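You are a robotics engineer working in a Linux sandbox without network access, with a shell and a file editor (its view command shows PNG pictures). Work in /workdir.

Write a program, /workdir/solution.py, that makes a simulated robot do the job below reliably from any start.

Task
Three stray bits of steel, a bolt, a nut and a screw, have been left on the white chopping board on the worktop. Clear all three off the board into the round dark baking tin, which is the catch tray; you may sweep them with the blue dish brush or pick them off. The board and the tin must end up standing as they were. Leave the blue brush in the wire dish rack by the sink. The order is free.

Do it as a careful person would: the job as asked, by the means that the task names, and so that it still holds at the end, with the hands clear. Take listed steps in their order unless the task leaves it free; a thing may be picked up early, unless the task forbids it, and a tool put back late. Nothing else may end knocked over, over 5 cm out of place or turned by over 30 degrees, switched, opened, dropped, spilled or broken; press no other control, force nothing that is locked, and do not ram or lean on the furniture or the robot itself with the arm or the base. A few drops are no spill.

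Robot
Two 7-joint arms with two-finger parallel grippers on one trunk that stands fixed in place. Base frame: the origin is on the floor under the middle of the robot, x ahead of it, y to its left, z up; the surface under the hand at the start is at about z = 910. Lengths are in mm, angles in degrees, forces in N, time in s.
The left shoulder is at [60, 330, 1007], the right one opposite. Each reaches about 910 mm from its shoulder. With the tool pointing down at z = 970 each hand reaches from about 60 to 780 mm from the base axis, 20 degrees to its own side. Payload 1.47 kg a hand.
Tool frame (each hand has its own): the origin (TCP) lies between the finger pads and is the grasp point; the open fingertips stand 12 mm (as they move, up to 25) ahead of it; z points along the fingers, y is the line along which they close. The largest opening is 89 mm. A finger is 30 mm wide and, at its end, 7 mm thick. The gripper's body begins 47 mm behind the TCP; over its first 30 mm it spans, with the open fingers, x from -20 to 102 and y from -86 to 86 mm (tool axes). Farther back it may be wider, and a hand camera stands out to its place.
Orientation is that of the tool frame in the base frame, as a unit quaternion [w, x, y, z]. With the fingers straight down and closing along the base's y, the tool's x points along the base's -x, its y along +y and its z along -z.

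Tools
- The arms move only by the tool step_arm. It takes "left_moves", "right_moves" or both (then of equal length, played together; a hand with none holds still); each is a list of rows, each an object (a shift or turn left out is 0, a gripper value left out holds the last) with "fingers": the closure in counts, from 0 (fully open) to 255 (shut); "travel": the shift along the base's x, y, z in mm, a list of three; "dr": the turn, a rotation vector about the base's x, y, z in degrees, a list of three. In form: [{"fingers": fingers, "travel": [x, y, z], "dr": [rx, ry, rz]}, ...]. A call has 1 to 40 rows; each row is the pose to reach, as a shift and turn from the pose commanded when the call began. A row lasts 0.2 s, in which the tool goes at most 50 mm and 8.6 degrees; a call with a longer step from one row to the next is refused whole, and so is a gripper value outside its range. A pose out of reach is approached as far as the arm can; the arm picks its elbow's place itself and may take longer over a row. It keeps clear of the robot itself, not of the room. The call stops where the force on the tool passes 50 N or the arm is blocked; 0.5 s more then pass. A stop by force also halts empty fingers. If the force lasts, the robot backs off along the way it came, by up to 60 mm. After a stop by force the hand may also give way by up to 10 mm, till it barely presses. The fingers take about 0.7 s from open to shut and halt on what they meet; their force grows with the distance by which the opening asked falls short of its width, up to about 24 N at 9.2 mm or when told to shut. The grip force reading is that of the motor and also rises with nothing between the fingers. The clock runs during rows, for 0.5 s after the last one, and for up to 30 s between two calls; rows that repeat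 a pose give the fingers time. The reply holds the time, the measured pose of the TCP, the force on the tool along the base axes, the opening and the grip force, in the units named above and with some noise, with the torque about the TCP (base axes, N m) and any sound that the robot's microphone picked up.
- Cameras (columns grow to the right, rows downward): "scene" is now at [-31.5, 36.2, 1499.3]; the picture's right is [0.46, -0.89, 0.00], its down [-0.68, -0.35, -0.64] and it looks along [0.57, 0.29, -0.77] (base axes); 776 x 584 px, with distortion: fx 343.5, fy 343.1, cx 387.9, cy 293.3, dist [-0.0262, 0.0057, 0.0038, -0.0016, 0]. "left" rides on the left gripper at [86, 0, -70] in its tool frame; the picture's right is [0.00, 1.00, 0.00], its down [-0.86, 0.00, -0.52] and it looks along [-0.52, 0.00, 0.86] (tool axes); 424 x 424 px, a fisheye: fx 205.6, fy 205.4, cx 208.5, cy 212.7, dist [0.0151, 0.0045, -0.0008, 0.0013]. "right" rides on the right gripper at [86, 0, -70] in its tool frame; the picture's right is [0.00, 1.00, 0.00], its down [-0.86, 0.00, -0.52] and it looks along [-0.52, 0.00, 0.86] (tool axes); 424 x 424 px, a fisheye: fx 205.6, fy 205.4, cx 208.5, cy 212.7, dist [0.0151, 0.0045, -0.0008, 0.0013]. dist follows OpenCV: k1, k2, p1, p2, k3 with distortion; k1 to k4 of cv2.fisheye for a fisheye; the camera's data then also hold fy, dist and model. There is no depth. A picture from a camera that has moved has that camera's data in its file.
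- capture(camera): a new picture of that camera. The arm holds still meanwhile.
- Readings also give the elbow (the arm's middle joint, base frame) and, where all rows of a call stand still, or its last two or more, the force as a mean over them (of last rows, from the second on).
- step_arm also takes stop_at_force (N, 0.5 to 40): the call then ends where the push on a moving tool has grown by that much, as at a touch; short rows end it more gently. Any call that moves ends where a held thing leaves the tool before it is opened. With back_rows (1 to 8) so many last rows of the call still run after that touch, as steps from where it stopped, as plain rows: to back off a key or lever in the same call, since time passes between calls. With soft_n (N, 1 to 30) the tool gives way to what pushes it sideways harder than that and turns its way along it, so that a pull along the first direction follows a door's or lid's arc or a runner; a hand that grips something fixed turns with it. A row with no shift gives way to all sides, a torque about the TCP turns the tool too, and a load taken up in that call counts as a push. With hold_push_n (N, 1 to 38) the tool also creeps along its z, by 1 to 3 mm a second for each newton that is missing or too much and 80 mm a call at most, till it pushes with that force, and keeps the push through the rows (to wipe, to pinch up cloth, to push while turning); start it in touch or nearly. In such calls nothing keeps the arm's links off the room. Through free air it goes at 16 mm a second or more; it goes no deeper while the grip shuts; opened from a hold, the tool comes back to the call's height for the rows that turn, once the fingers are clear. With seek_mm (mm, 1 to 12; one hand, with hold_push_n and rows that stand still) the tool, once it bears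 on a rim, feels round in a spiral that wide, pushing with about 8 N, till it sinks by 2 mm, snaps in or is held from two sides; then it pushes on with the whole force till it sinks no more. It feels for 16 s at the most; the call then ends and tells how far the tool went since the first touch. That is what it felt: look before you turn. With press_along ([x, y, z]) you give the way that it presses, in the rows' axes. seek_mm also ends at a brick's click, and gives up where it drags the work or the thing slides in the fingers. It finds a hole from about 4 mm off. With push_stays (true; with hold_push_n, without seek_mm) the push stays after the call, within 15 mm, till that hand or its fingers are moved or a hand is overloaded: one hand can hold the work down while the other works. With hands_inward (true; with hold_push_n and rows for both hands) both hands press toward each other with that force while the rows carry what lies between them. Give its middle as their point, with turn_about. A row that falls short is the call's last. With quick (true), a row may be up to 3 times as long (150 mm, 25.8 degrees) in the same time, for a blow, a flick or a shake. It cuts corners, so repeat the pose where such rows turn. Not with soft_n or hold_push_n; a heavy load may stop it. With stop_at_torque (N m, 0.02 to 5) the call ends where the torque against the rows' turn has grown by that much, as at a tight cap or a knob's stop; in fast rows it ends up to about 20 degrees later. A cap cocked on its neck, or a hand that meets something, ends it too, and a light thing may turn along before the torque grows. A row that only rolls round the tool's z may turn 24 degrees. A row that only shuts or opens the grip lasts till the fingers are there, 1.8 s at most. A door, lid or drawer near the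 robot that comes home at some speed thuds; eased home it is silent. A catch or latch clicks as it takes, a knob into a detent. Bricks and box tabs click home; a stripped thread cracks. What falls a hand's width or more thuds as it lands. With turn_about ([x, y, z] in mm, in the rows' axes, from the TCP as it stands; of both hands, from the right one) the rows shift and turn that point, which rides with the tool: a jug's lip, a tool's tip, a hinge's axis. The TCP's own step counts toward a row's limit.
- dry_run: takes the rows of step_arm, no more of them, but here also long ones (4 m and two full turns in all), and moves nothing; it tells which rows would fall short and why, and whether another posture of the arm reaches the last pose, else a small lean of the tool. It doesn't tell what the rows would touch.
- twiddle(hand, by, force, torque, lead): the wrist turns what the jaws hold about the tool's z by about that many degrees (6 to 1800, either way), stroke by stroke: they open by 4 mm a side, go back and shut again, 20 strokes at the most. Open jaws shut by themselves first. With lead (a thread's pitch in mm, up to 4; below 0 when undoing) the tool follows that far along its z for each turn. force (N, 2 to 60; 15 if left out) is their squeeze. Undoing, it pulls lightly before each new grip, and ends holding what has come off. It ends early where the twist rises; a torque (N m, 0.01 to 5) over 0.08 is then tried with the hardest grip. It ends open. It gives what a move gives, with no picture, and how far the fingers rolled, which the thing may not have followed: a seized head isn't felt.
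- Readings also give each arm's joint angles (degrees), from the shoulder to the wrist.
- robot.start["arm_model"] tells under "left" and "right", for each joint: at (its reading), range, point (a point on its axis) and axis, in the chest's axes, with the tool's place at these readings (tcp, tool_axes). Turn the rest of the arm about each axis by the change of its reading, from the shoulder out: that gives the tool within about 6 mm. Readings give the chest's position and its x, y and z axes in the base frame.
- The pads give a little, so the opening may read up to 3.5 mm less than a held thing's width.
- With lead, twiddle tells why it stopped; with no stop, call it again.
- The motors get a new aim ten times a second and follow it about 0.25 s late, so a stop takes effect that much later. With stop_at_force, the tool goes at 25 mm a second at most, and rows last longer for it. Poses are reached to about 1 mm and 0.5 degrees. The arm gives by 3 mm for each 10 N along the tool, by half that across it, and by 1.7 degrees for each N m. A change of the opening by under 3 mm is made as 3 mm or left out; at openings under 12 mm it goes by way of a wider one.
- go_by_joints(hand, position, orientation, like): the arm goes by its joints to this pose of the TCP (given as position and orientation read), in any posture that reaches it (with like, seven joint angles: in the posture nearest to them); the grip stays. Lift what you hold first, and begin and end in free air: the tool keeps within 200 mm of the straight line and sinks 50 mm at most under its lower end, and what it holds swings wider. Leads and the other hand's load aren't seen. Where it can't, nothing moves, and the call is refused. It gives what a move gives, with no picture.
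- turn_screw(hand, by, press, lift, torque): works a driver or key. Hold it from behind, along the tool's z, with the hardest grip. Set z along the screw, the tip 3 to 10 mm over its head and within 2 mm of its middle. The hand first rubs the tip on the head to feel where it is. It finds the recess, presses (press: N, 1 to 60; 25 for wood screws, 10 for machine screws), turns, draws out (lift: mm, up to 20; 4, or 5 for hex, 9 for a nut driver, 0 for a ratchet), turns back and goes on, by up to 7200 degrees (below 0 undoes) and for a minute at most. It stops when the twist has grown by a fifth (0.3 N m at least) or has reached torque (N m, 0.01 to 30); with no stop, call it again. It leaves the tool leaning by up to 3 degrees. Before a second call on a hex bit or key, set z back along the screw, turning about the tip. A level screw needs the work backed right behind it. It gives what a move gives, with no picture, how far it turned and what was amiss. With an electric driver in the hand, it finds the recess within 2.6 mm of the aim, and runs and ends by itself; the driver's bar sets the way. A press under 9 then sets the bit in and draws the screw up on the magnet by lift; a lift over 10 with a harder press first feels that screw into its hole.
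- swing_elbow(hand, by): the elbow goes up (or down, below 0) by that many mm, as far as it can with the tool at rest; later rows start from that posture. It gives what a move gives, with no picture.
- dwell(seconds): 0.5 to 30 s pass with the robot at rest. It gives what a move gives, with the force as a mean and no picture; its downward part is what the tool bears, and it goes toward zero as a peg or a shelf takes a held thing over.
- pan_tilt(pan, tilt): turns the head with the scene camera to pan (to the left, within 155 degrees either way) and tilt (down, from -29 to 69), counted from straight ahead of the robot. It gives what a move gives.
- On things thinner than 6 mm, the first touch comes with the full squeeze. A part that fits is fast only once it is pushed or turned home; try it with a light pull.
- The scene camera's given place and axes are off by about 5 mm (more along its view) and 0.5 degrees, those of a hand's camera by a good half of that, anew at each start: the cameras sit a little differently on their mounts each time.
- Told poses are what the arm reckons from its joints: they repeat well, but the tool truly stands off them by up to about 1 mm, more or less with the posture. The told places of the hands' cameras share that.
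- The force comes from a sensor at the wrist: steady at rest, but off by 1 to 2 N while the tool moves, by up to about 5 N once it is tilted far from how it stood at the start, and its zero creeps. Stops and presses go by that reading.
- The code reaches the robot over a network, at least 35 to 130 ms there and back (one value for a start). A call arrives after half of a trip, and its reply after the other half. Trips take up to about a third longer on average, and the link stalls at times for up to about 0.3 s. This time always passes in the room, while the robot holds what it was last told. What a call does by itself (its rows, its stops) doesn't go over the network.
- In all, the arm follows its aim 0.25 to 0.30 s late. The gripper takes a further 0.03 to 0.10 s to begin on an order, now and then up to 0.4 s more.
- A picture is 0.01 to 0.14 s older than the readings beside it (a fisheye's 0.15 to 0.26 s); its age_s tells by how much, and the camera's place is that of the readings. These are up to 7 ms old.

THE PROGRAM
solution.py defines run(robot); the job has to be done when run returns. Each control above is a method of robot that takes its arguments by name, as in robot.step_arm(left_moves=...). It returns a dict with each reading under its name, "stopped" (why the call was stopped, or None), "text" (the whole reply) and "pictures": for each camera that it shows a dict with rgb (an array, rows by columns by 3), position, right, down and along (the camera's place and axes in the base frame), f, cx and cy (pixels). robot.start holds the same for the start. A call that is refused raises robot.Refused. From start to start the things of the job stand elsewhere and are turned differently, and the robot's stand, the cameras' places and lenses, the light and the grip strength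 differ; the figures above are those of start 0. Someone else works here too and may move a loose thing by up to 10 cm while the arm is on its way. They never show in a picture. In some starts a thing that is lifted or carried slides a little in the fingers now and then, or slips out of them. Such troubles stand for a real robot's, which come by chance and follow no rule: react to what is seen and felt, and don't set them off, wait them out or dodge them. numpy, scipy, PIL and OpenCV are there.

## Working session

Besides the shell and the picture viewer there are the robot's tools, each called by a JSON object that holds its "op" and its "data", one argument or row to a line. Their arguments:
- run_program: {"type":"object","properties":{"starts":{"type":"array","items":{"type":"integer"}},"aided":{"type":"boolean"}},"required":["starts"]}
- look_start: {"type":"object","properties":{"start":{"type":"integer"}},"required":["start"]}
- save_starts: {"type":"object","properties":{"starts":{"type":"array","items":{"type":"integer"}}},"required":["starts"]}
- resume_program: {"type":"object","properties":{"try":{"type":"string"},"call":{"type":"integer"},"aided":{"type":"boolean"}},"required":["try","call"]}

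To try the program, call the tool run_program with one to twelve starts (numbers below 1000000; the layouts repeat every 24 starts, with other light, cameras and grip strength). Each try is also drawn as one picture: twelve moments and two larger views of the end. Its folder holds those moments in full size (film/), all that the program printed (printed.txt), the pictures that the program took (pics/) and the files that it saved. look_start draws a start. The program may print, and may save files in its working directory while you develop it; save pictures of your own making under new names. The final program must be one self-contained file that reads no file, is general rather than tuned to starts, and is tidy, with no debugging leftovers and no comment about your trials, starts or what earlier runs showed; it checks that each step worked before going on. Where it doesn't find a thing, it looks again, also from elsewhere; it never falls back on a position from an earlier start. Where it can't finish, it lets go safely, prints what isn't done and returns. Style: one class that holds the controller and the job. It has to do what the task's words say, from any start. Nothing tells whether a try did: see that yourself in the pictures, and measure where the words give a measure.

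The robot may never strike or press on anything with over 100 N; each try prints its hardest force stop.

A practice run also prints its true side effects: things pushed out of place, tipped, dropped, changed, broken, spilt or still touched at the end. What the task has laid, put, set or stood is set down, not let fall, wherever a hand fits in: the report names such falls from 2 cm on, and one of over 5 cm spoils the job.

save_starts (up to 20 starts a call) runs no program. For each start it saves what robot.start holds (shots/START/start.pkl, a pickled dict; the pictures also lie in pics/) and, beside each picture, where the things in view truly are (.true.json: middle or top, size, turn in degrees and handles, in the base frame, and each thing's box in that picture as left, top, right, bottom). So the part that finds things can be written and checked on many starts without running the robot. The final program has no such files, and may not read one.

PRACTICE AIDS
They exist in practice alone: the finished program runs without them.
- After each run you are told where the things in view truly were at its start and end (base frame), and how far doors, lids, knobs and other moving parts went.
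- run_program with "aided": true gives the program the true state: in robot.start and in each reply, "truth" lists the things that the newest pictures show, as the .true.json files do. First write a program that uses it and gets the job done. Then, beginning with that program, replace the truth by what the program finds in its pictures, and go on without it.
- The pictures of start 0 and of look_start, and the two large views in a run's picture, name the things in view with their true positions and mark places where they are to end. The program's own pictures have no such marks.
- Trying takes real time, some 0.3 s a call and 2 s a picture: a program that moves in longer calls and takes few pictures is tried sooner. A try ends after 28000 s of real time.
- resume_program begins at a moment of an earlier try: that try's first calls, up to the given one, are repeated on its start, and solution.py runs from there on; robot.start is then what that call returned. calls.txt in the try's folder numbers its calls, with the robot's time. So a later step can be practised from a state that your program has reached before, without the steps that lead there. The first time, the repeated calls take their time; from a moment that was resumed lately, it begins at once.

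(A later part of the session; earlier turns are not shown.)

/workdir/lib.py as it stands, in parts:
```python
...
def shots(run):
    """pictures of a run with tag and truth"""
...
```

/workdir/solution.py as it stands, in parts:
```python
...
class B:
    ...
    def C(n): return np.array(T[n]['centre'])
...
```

View /workdir/viz/t.png

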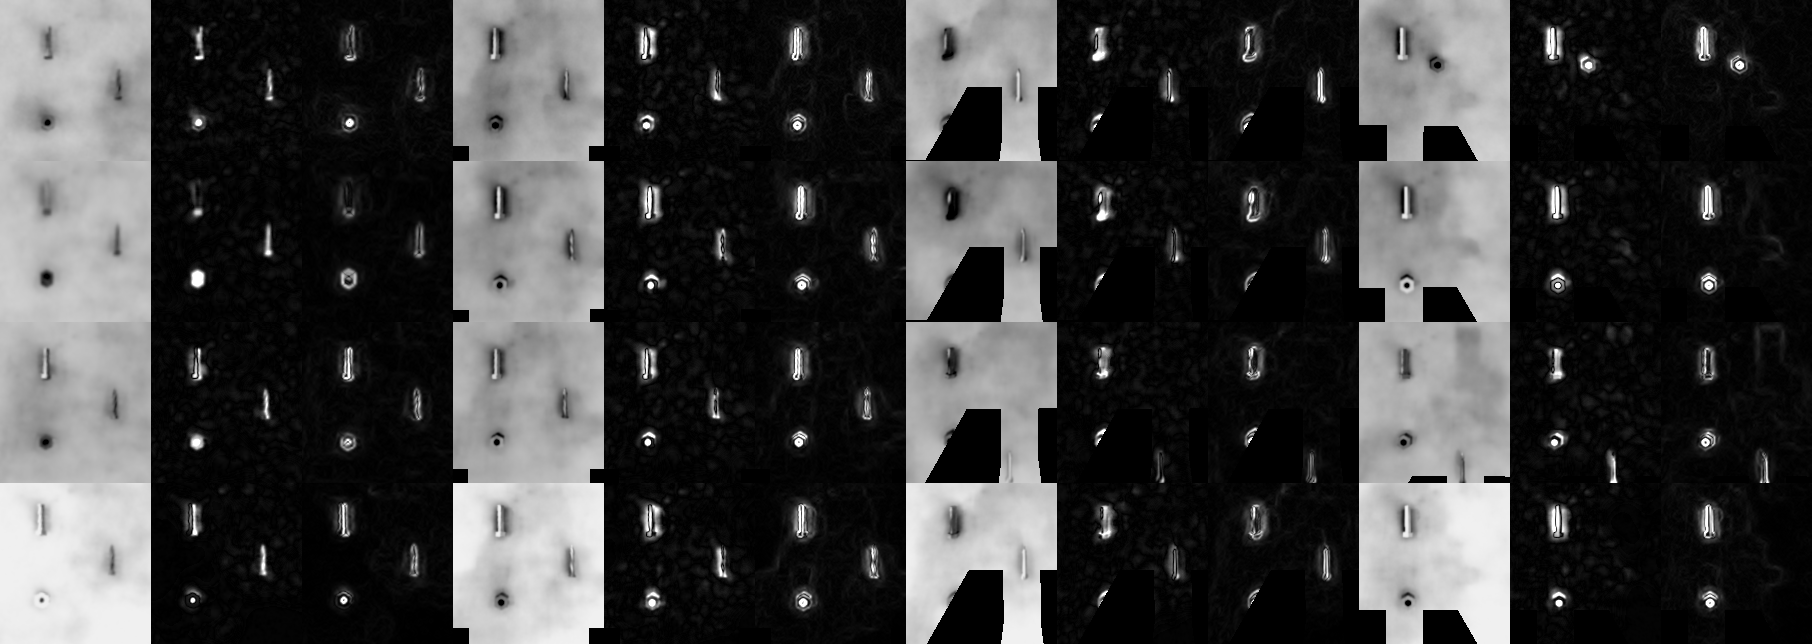

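```bash
cd /workdir; cat > core.py <<'E'
"""Picks three steel bits off the chopping board into the baking tin and lays the brush in the rack.

The left arm does the job and finds everything with its hand camera; the right arm only makes room.
Lengths are in mm and angles in degrees, in the base frame. The hand's yaw is 0 with its camera
toward the robot, and is counted on through full turns, as the wrist joint is.
"""
from itertools import product
from types import SimpleNamespace

import cv2
import numpy as np
from scipy import ndimage
from scipy.spatial.transform import Rotation


class BoardClearer:
    # The arm and its hand.
    SHOULDER = np.array([60.0, 330.0, 1007.0])
    ARM_REACH = 632.0           # shoulder to wrist, a little short of stretched
    WRIST_BACK, WRIST_SIDE = 247.0, 76.0
    OPEN = 88.7
    FINGER_HALF_WIDTH, FINGER_THICKNESS = 15.0, 9.0
    POINTING_DOWN = Rotation.from_quat([0, 1, 0, 0])

    # Heights and sizes of the things.
    WORKTOP = 910.0
    BOARD_TOP, BOARD_HALF = WORKTOP + 11, (140.0, 100.0)
    TIN_FLOOR, TIN_RIM, TIN_RADIUS = WORKTOP + 4, WORKTOP + 45, 95.0
    RACK_FLOOR, RACK_RIM, RACK_HALF = WORKTOP + 30, WORKTOP + 129, (171.0, 138.0)
    RACK_LANE = -58.0           # across the rack: the lane between its side and its plate prongs
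    BRUSH_LENGTH = 250.0
    BITS = 3

    # The hand stays low under the wall cupboard, and rises only in front of it or over the rack.
    LOW, HIGH, FRONT = TIN_RIM + 38, WORKTOP + 240, 420.0
    WORKTOP_STATIONS, RACK_STATIONS = (330, 190, 50), (610, 710)

    def __init__(self, robot):
        self.robot = robot
        self.state = robot.start
        self.board = self.tin = self.rack = None
        self.first_views = []
        self.delivered = 0
        self.lost_at = None

    # ---------------------------------------------------------------- geometry

    @staticmethod
    def unit(angle):
        return np.array([np.cos(np.radians(angle)), np.sin(np.radians(angle))])

    @classmethod
    def frame(cls, angle):
        """Rows: the directions along and across something that is turned by this angle."""
        return np.array([cls.unit(angle), cls.unit(angle + 90)])

    @staticmethod
    def nearest(angle, reference, period=360):
        return reference + (angle - reference + period / 2) % period - period / 2

    @staticmethod
    def disk(diameter):
        return cv2.getStructuringElement(cv2.MORPH_ELLIPSE, (diameter, diameter))

    @staticmethod
    def tip_length(opening):
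        """How far the fingertips stand ahead of the TCP."""
        return np.interp(opening, [20, 35, 51, 89], [25, 24.3, 22.8, 12])

    def bearing(self, point):
        return np.degrees(np.arctan2(point[1] - self.SHOULDER[1], point[0] - self.SHOULDER[0]))

    def easy_yaw(self, axis, point):
        """Of the yaws that line the hand up with an axis, the one with the wrist nearest mid-range."""
        return self.nearest(axis, self.bearing(point) - 180, 180)

    def lean_to_reach(self, point):
        """The least outward lean of the fingers with which the arm gets to the point."""
        distance = np.linalg.norm(point[:2] - self.SHOULDER[:2])
        for lean in range(31):
            cos, sin = self.unit(lean)
            out = distance - self.WRIST_BACK * sin - self.WRIST_SIDE * cos
            up = point[2] + self.WRIST_BACK * cos - self.WRIST_SIDE * sin - self.SHOULDER[2]
            if np.hypot(out, up) <= self.ARM_REACH:
                break
        return lean * self.unit(self.bearing(point))

    def orientation(self, yaw, lean):
        leaning = Rotation.from_rotvec([lean[1], -lean[0], 0], degrees=True)
        return leaning * Rotation.from_euler("z", yaw, degrees=True) * self.POINTING_DOWN

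    # ---------------------------------------------------------------- moving

    def pose(self, hand="left"):
        w, x, y, z = self.state[hand + "_orientation"]
        return np.array(self.state[hand + "_position"]), Rotation.from_quat([x, y, z, w])

    @property
    def position(self):
        return self.pose()[0]

    def attitude(self):
        """The yaw and the lean of the left hand as it stands."""
        position, rotation = self.pose()
        pointing = rotation.apply([0, 0, 1])
        sine = np.linalg.norm(pointing[:2])
        lean = pointing[:2] / max(sine, 1e-9) * np.degrees(np.arcsin(sine))
        yaw = (self.orientation(0, lean).inv() * rotation).as_rotvec(degrees=True)[2]
        by_wrist = self.state["left_joint angles"][6] + self.bearing(position) - 180
        return self.nearest(-yaw, by_wrist), lean

    def counts(self, opening):
        return int(np.clip(round(255 * (1 - opening / self.OPEN)), 0, 255))

    def step(self, rows, **options):
        """Plays rows on the left arm; tells whether they ran to their end."""
        self.state = self.robot.step_arm(left_moves=rows, **options)
        return self.state["stopped"] is None

    def move(self, target, yaw=None, lean=None, opening=None, stride=40.0):
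        """Goes straight to the target; tells whether the hand got there."""
        target = np.array(target, float)
        start, rotation = self.pose()
        yaw_now, lean_now = self.attitude()
        turn = 0.0 if yaw is None else yaw - yaw_now
        tilt = (self.lean_to_reach(target) if lean is None else np.array(lean)) - lean_now
        count = max(np.linalg.norm(target - start) / stride, (abs(turn) + np.linalg.norm(tilt)) / 8)
        rows = []
        for share in np.linspace(0, 1, int(count) + 2)[1:]:
            aim = self.orientation(yaw_now + share * turn, lean_now + share * tilt)
            rows.append({"travel": (share * (target - start)).tolist(),
                         "dr": (aim * rotation.inv()).as_rotvec(degrees=True).tolist()})
        if opening is not None:
            rows += [dict(rows[-1]) for _ in range(4 - len(rows))]
            rows[0]["fingers"] = self.counts(opening)
        if not self.step(rows[:40]):
            return False
        if len(rows) > 40:
            return self.move(target, yaw, lean, opening, stride)
        return np.linalg.norm(self.position - target) < 8

    def rise(self, height, stride=40.0):
        return self.move([*self.position[:2], height], stride=stride)

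    def travel(self, target, yaw, lean=None, opening=OPEN):
        """Takes the empty hand to the target, changing between low and high only in front."""
        x, y, z = self.position
        between = (self.LOW + self.HIGH) / 2 - 40
        if z < between <= target[2]:
            via = [[min(x, self.FRONT), y, self.LOW + 10], [min(x, self.FRONT), y, self.HIGH]]
            if not all(self.move(point, opening=opening) for point in via):
                return False
        elif target[2] < between <= z:
            front = [min(target[0], self.FRONT), target[1]]
            via = [[min(x, self.FRONT), y, self.HIGH], [*front, self.HIGH], [*front, target[2]]]
            if not all(self.move(point, turn, opening=opening)
                       for point, turn in zip(via, (None, yaw, yaw))):
                return False
        return self.move(target, yaw, lean, opening)

    def lower(self, height, beyond=8.0, force=3.0):
        """Feels straight down, slowly round the expected height; tells whether the hand touched."""
        depth = self.position[2] - height
        depths = [*np.arange(5, depth - 6, 5), *np.arange(max(depth - 6, 1.5), depth + beyond, 1.5)]
        rows = [{"travel": [0.0, 0.0, -float(d)]} for d in depths]
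        return bool(rows) and not self.step(rows[:40], stop_at_force=force)

    def set_opening(self, opening):
        self.step([{"fingers": self.counts(opening)}])

    def holding(self):
        return self.state["left_width"] > 1.5 and self.state["left_grip_force"] > 8

    def park_right_arm(self):
        start = self.pose("right")[0]
        shift = np.array([280.0, -350.0, max(start[2], self.HIGH)]) - start
        shares = np.linspace(0, 1, int(np.linalg.norm(shift) / 40) + 5)[1:]
        rows = [{"travel": (s * shift).tolist(), "dr": [0.0, 0.0, -25.0 * s]} for s in shares.tolist()]
        self.state = self.robot.step_arm(right_moves=rows)
        return self.state["stopped"] is None

    # ---------------------------------------------------------------- pictures

    def look(self):
        picture = self.robot.capture(camera="left")["pictures"]["left"]
        return self.as_view(picture, *self.pose(), self.state["left_width"])

    @staticmethod
    def as_view(picture, tcp, rotation, opening):
        rgb = np.asarray(picture["rgb"], np.float32)
        return SimpleNamespace(
            rgb=rgb, grey=rgb.mean(axis=2), eye=np.array(picture["position"], float),
            axes=np.array([picture[axis] for axis in ("right", "down", "along")], float),
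            focal=np.array([picture["f"], picture["fy"]]), dist=picture["dist"],
            middle=np.array([picture["cx"], picture["cy"]]),
            tcp=tcp, tool=rotation.as_matrix(), opening=opening)

    def survey(self, stations, shift=0.0):
        """Views from high in front of the wall cupboard, one at each of these y."""
        views = []
        for y in stations:
            over_rack = y >= self.RACK_STATIONS[0]
            point = [self.FRONT + 50 * over_rack - shift, y - shift, self.HIGH]
            if self.travel(point, min(-90, self.bearing(point) - 75), lean=(12, 4 * over_rack)):
                views.append(self.look())
        return views

    def look_closely(self, spot, yaw, offsets):
        """Low views; an offset tells how far along and across the hand its camera is off the spot."""
        views = []
        for offset in offsets:
            point = spot + (np.array(offset) - [86, 0]) @ self.frame(yaw + 180)
            if self.travel([*point, self.LOW + 12], yaw):
                views.append(self.look())
        return views

    @staticmethod
    def sample(view, image, points):
        """What the image shows at these points, and which of them the hand leaves in sight."""
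        rays = (points - view.eye).astype(np.float32)
        local = rays @ view.axes.T
        off_axis = np.hypot(local[..., 0], local[..., 1]) + 1e-6
        angle = np.arctan2(off_axis, local[..., 2])
        bent = angle * np.polyval([*view.dist[::-1], 1], angle ** 2)
        pixel = view.middle + view.focal * local[..., :2] * (bent / off_axis)[..., None]
        pixel = pixel.astype(np.float32)
        values = cv2.remap(image, pixel[..., 0], pixel[..., 1], cv2.INTER_LINEAR)
        seen = (bent < 1.13) & (pixel.min(axis=-1) > 2) & (pixel.max(axis=-1) < len(image) - 3)

        # In the tool's axes: where each ray enters and leaves the slab that the fingers stand in.
        rays, eye = rays @ view.tool, (view.eye - view.tcp) @ view.tool
        inward, side = np.maximum(-rays[..., 0], 1e-6), np.abs(rays[..., 1])
        enter = (eye[0] - 19) / inward
        leave = np.minimum((eye[0] + 19) / inward, (30 - eye[2]) / np.maximum(rays[..., 2], 1e-6))
        depth, gap = eye[2] + enter * rays[..., 2], view.opening / 2
        finger = (depth < 30) & (side * leave > gap - 5) & ((side * enter < gap + 20) | (depth < -15))
        return values, seen & ~finger & (depth > -35)

    @staticmethod
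    def grid(centre, half, cell):
        """The x and y of the cells of a square map."""
        steps = np.arange(-(half // cell), half // cell + 1) * float(cell)
        return np.dstack(np.meshgrid(centre[0] + steps, centre[1] + steps, indexing="ij"))

    def plan(self, view, image, grid, height):
        """The image as a map of the level plane at this height."""
        return self.sample(view, image, np.dstack([grid, np.full(grid.shape[:2], height)]))

    def wire_map(self, view, grid, height):
        """Brings out thin bright lines, on a grid of 2 mm."""
        level, seen = self.plan(view, np.log(view.grey + 12), grid, height)
        ridges = cv2.morphologyEx(cv2.GaussianBlur(level, (0, 0), 0.7), cv2.MORPH_TOPHAT, self.disk(7))
        return np.minimum(ridges, 0.5), seen

    @staticmethod
    def best_match(maps, grid, templates, least_seen):
        """Finds where the maps are most above their surroundings under one of the templates.

        A template is a pair of masks, the thing and its surroundings, under the name of its angle or size.
        """
        total = sum(values * seen for values, seen in maps).astype(np.float32)
        weight = sum(seen.astype(np.float32) for _, seen in maps)
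        mean, seen = total / np.maximum(weight, 1), np.minimum(weight, 1)

        def under(mask):
            kernel = (mask / mask.sum()).astype(np.float32)
            value, share = (cv2.filter2D(a, -1, kernel, borderType=cv2.BORDER_CONSTANT)
                            for a in (mean, seen))
            return value / np.maximum(share, 0.05), share

        best = SimpleNamespace(score=-np.inf)
        for name, (thing, around) in templates.items():
            (inside, share), (outside, _) = under(thing), under(around)
            score = (inside - outside) * np.minimum(share / least_seen, 1)
            peak = np.unravel_index(score.argmax(), score.shape)
            if score[peak] > best.score:
                best = SimpleNamespace(score=float(score[peak]), centre=grid[peak], angle=name)
        return best

    # ---------------------------------------------------------------- finding things

    def beyond_edge(self, points, centre, angle, half):
        """How far the points lie outside a rectangle; below 0 inside it."""
        return (np.abs((points - centre) @ self.frame(angle).T) - half).max(axis=-1)

    def find_board(self, views, near=(540, 240), half=400):
        grid, patch = self.grid(near, half, 3), self.grid((0, 0), 192, 3)
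        maps = [self.plan(view, np.clip((view.rgb.min(axis=2) - 50) / 50, 0, 1), grid, self.BOARD_TOP)
                for view in views]
        templates = {}
        for angle in range(-90, 90, 2):
            beyond = self.beyond_edge(patch, 0, angle, self.BOARD_HALF)
            templates[angle] = (beyond < 0) * (1.0 + 4 * (beyond > -12)), (beyond > 0) & (beyond < 12)
        board = self.best_match(maps, grid, templates, 0.8)
        return board if board.score > 0.55 else None

    def find_tin(self, views, near=(540, 40), half=400):
        grid = self.grid(near, half, 2)
        radius = np.linalg.norm(self.grid((0, 0), 116, 2), axis=2)
        templates = {size: (np.exp(-((radius - size) / 2.2) ** 2),
                            np.exp(-((np.abs(radius - size) - 9) / 2.8) ** 2))
                     for size in self.TIN_RADIUS + np.arange(-3, 4, 1.5)}
        maps = [self.wire_map(view, grid, self.TIN_RIM) for view in views]
        tin = self.best_match(maps, grid, templates, 0.55)
        return tin if tin.score > 0.13 else None

    def find_rack(self, views):
        grid, patch = self.grid((540, 770), 340, 2), self.grid((0, 0), 230, 2)
        templates = {}
        for angle in np.arange(-12, 12.1, 1.0):
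            local = patch @ self.frame(angle).T
            pitch = 2 * np.array(self.RACK_HALF) / (15, 6)
            off_wire = np.abs((local + self.RACK_HALF + pitch / 2) % pitch - pitch / 2)
            wires = np.exp(-(off_wire.min(axis=2) / 2.5) ** 2)
            beyond = self.beyond_edge(patch, 0, angle, self.RACK_HALF)
            floor, margin = beyond < 4, (beyond > 8) & (beyond < 30)
            templates[angle] = wires * floor, (wires < 0.1) * floor + 2 * wires * margin
        maps = [self.wire_map(view, grid, self.RACK_FLOOR) for view in views]
        rack = self.best_match(maps, grid, templates, 0.95)
        return rack if rack.score > 0.12 else None

    def as_thing(self, points, weights=None):
        """The middle, direction and size of a long patch of map points."""
        mean = np.average(points, axis=0, weights=weights)
        axis = np.linalg.eigh(np.cov(points.T, aweights=weights))[1][:, 1]
        angle = np.degrees(np.arctan2(axis[1], axis[0]))
        low, high = np.percentile((points - mean) @ self.frame(angle).T, [0.5, 99.5], axis=0)
        return SimpleNamespace(centre=mean + self.unit(angle) * (low[0] + high[0]) / 2, angle=angle,
                               length=high[0] - low[0], width=high[1] - low[1], points=points)

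    def blobs(self, evidence, grid, threshold):
        """The patches of about a bit's size in a map of 1 mm cells, the clearest first."""
        smooth = cv2.GaussianBlur(evidence, (0, 0), 1.5)
        local_peak = cv2.dilate(smooth, self.disk(9))
        mask = smooth > np.maximum(0.5 * threshold, 0.35 * local_peak)
        labels, count = ndimage.label(cv2.morphologyEx(mask.astype(np.uint8), cv2.MORPH_CLOSE, self.disk(3)))
        found = []
        for label, box in enumerate(ndimage.find_objects(labels), 1):
            patch = labels[box] == label
            if patch.sum() >= 30 and smooth[box][patch].max() > threshold:
                bit = self.as_thing(grid[box][patch], np.minimum(smooth[box][patch], 3 * threshold))
                bit.score = float(smooth[box][patch].sum())
                if 6 < bit.length < 70:
                    found.append(bit)
        return sorted(found, key=lambda bit: -bit.score)

    def relief(self, view, grid, height):
        """Brightness on a grid of 1 mm, its step from the surroundings, and how sharp it is."""
        level, seen = self.plan(view, np.log(view.grey + 20), grid, height)
        level = cv2.GaussianBlur(level, (0, 0), 0.6)
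        ground = cv2.medianBlur(np.clip((level - 3) * 97, 0, 255).astype(np.uint8), 25) / np.float32(97) + 3
        sharp = cv2.morphologyEx(level, cv2.MORPH_GRADIENT, self.disk(3))
        return level, level - ground, sharp, seen

    def find_bits_on_board(self, views):
        grid = self.grid(self.board.centre, 180, 1)
        beyond = self.beyond_edge(grid, self.board.centre, self.board.angle, self.BOARD_HALF)
        total = weight = np.zeros(beyond.shape, np.float32)
        for view in views:
            level, step, sharp, seen = self.relief(view, grid, self.BOARD_TOP + 3)
            if not (seen & (beyond < 0)).any():
                continue
            # The worktop, also where it shows through the hanging hole, is dark over a wide area.
            dark = (level < np.median(level[seen & (beyond < 0)]) - 0.7).astype(np.uint8)
            wide = cv2.morphologyEx(dark, cv2.MORPH_OPEN, self.disk(15))
            worktop = cv2.dilate(dark & cv2.dilate(wide, self.disk(41)), self.disk(15))
            seen &= (worktop == 0) & (beyond < -3)
            total, weight = total + np.sqrt(np.abs(step) * sharp) * seen, weight + seen
        bits = self.blobs(total / np.maximum(weight, 1), grid, 0.085)
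        for bit in bits:
            bit.floor = self.BOARD_TOP
        return bits

    def find_bits_in_tin(self, views):
        grid = self.grid(self.tin.centre, 110, 1)
        floor = np.linalg.norm(grid - self.tin.centre, axis=2) < self.TIN_RADIUS - 12
        total = weight = np.zeros(floor.shape, np.float32)
        for view in views:
            _, step, sharp, seen = self.relief(view, grid, self.TIN_FLOOR + 3)
            share = (view.eye[2] - self.TIN_RIM) / (view.eye[2] - self.TIN_FLOOR)
            at_rim = view.eye[:2] + share * (grid - view.eye[:2])
            seen &= floor & (np.linalg.norm(at_rim - self.tin.centre, axis=2) < self.TIN_RADIUS - 12)
            total, weight = total + np.sqrt(np.abs(step) * sharp) * seen, weight + seen
        return self.blobs(total / np.maximum(weight, 1), grid, 0.16)

    def blue(self, view):
        _, green, blue = cv2.split(cv2.GaussianBlur(view.rgb, (0, 0), 0.8))
        mask = ((blue - green > 0.27 * blue) & (blue > 45)).astype(np.uint8)
        return cv2.morphologyEx(mask, cv2.MORPH_CLOSE, self.disk(5)).astype(np.float32)

    def largest_patch(self, mask):
        labels, count = ndimage.label(cv2.dilate(mask.astype(np.uint8), self.disk(7)))
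        return mask & (labels == np.argmax(np.bincount(labels[mask], minlength=count + 1)))

    def find_brush(self, views):
        """The brush in space, from the cells that are blue in two neighbouring views."""
        grid = self.grid((520, 480), 440, 4)
        heights = np.arange(self.WORKTOP - 10, self.RACK_RIM + 40, 5)
        solids = []
        for view in views:
            blue = self.blue(view)
            layers = [self.plan(view, blue, grid, height) for height in heights]
            solids.append(np.array([(values > 0.5) & seen for values, seen in layers]))
        found = []
        for first, second in zip(solids, solids[1:]):
            solid = first & second
            patch = self.largest_patch(solid.any(axis=0))
            if patch.sum() < 80:
                continue
            cells = solid[:, patch]
            brush = self.as_thing(grid[patch], cells.sum(axis=0))
            along = (brush.points - brush.centre) @ self.unit(brush.angle)
            brush.slope, brush.height = np.polyfit(along, heights @ cells / cells.sum(axis=0), 1)
            brush.misfit = abs(brush.length * np.hypot(1, brush.slope) - self.BRUSH_LENGTH)
            found.append(brush)
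        brush = min(found, key=lambda candidate: candidate.misfit, default=None)
        return brush if brush and brush.misfit < 50 else None

    def refind_brush(self, view, brush):
        """The brush in one close view, at the height and slope that it had."""
        grid = self.grid(brush.centre, 260, 2)
        height = brush.height + brush.slope * (grid - brush.centre) @ self.unit(brush.angle)
        blue, seen = self.plan(view, self.blue(view), grid, height)
        patch = self.largest_patch((blue > 0.5) & seen)
        if patch.sum() < 300:
            return None
        now = self.as_thing(grid[patch])
        now.angle = self.nearest(now.angle, brush.angle, 180)
        now.height, now.slope = brush.height, brush.slope
        return now if abs(now.length * np.hypot(1, now.slope) - self.BRUSH_LENGTH) < 50 else None
E
cat > ev.py <<'E'
from lib import *
import importlib,time,sys
from types import SimpleNamespace as NS
from scipy.spatial.transform import Rotation as Rot
from core import BoardClearer as C
np.set_printoptions(precision=1,suppress=True)
c=C(NS(start={}))
def V(s):
    q=s['q']; return C.as_view(s['pic'],np.array(s['tcp']),Rot.from_quat([q[1],q[2],q[3],q[0]]),s['width'])
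def xy(s,n): t=s['truth'][n]; return np.array(t.get('centre',t.get('top'))[:2])
BITS=['steel screw','steel nut','bolt']
def f(o,t): return None if o is None else (o.centre-t,round(float(o.angle),1),round(getattr(o,'score',0),2))
if __name__=='__main__':
  for r in [2,3,5,8]:
    sh=shots(f'runs/005_start{r}'); vs=[V(s) for s in sh]; s=sh[5]
    t0=time.time(); c.board=c.find_board(vs[3:6]); t1=time.time(); c.tin=c.find_tin(vs[3:6]); t2=time.time(); c.rack=c.find_rack(vs[:2]); t3=time.time()
    print(r,'board',f(c.board,xy(s,'chopping board')),'tin',f(c.tin,xy(s,'sandwich tin')),'rack',f(c.rack,xy(s,'dish rack')+[1,66]),'end',f(c.find_rack(vs[-2:]),xy(s,'dish rack')+[1,66]))
    b=c.find_brush([vs[3],vs[2],vs[0],vs[1]]); t4=time.time(); print('  brush',f(b,xy(s,'dish brush')),b and np.array([b.length,b.height,b.slope*100]),np.diff([t0,t1,t2,t3,t4]))
    e=c.find_brush(vs[-2:]); print('  end',f(e,xy(sh[-1],'dish brush')),e and np.array([e.length,e.height,e.slope*100]))
    for s,v in zip(sh,vs):
        if s['tag']=='brush':
            n=c.refind_brush(v,b); print('  close',f(n,xy(s,'dish brush')),n and round(n.length))
        if s['tag'] in('board','bit','tin'):
            if s['tag']=='tin': c.tin=c.find_tin([v],c.tin.centre,240)
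            bits=c.find_bits_in_tin([v]) if s['tag']=='tin' else c.find_bits_on_board([v])
            out=[]
            for k in bits:
                n=min([n for n in BITS if n in s['truth']],key=lambda n:np.linalg.norm(xy(s,n)-k.centre))
                out.append(f"{n[-4:]}{k.centre-xy(s,n)} a{c.nearest(k.angle,0,180):.0f} {k.length:.0f}x{k.width:.0f} s{k.score:.0f}")
            print('   ',s['tag'],' | '.join(out))
E
python3 ev.py
```

```text
2 board (array([-4., -3.]), 0.0, 0.76) tin (array([-6., -3.]), 95.0, 0.25) rack (array([-5., -2.]), 0.0, 0.32) end (array([-5., -4.]), -1.0, 0.27)
  brush (array([-19.6,  -6.5]), 177.8, 0) [207.1 926.7  -6.2] [1.1 0.2 0.7 1.5]
  end None None
    board bolt[-3.   2.5] a1 42x23 s170 |  nut[-1.3  2.6] a-86 27x23 s82 | crew[-4.3  3.5] a7 38x20 s82
    bit bolt[-3.5  2.7] a-1 37x23 s130 | crew[-4.7  3.9] a7 35x21 s84 |  nut[6.2 7.7] a-45 19x6 s5 |  nut[-98.6 -95.2] a61 6x5 s3
    tin crew[-2.2  3.7] a-28 35x12 s105
    board bolt[-2.9  4. ] a3 43x24 s177 |  nut[-3.2  4.6] a-46 27x20 s84
    bit bolt[-4.5  1.8] a1 39x20 s181 |  nut[1.3 0.7] a-56 24x21 s84 |  nut[-76.7 -92. ] a0 53x6 s31
    bit bolt[-1.6  2.8] a-1 41x22 s152 |  nut[-1.5  2.7] a1 17x15 s77
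    tin  nut[-0.   1.2] a-53 22x21 s109 | crew[-2.8  4.3] a-30 34x11 s105 | crew[-26.3 -18.1] a-63 41x18 s70
    board bolt[-2.4  4.5] a0 43x30 s176
    bit bolt[-3.3  3.5] a3 41x20 s136 | bolt[ -69.2 -125.5] a2 18x7 s9
    tin bolt[-3.2  4.2] a-31 35x9 s220 |  nut[-0.4  2.6] a-46 23x20 s105 | crew[-3.1  4.2] a-30 33x12 s88 | crew[-25.4 -21.7] a-61 32x12 s41
  close (array([-4.9,  1.2]), 179.5, 0) 239
  close (array([-5.6,  2.2]), 179.7, 0) 240
  close (array([-5.6,  2.9]), 180.5, 0) 238
3 board (array([ 1., -3.]), 0.0, 0.81) tin (array([ 2., -3.]), 96.5, 0.37) rack (array([ 1., -2.]), 0.0, 0.28) end (array([ 3., -2.]), 0.0, 0.25)
  brush None None [1.1 0.2 0.6 1.4]
  end None None
    board bolt[-0.3 -1.1] a4 46x25 s204 | crew[-5.5 -2.4] a7 38x23 s90 |  nut[ 0.3 -4. ] a80 28x20 s75
    bit bolt[-0.  -1.3] a1 40x28 s144 | crew[-3.5 -1.7] a6 35x21 s68 |  nut[4.6 3.6] a-50 18x6 s10
    tin crew[-3.2  0.1] a-39 34x13 s112
    board bolt[ 1.2 -2. ] a5 47x26 s200 |  nut[ 0.8 -6.1] a58 23x17 s69
    bit bolt[-2.5 -2.5] a-0 39x22 s184 |  nut[ 0.8 -3. ] a-89 28x20 s79 | bolt[16.8  8. ] a-41 14x7 s3
    tin crew[-2.4 -0.7] a-39 34x12 s111 |  nut[-0.6 -1.5] a-34 24x18 s108
    board bolt[0.5 0.6] a2 45x25 s213
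    bit bolt[-2.5 -2.4] a0 39x22 s118
    tin bolt[-3.7 -0.5] a-35 36x11 s236 | crew[-2.8 -0.6] a-37 34x12 s116 |  nut[-0.7 -1.8] a-36 23x17 s112Traceback (most recent call last):
  File "/workdir/ev.py", line 22, in <module>
    n=c.refind_brush(v,b); print('  close',f(n,xy(s,'dish brush')),n and round(n.length))
  File "/workdir/core.py", line 421, in refind_brush
    grid = self.grid(brush.centre, 260, 2)
                     ^^^^^^^^^^^^
AttributeError: 'NoneType' object has no attribute 'centre'
```

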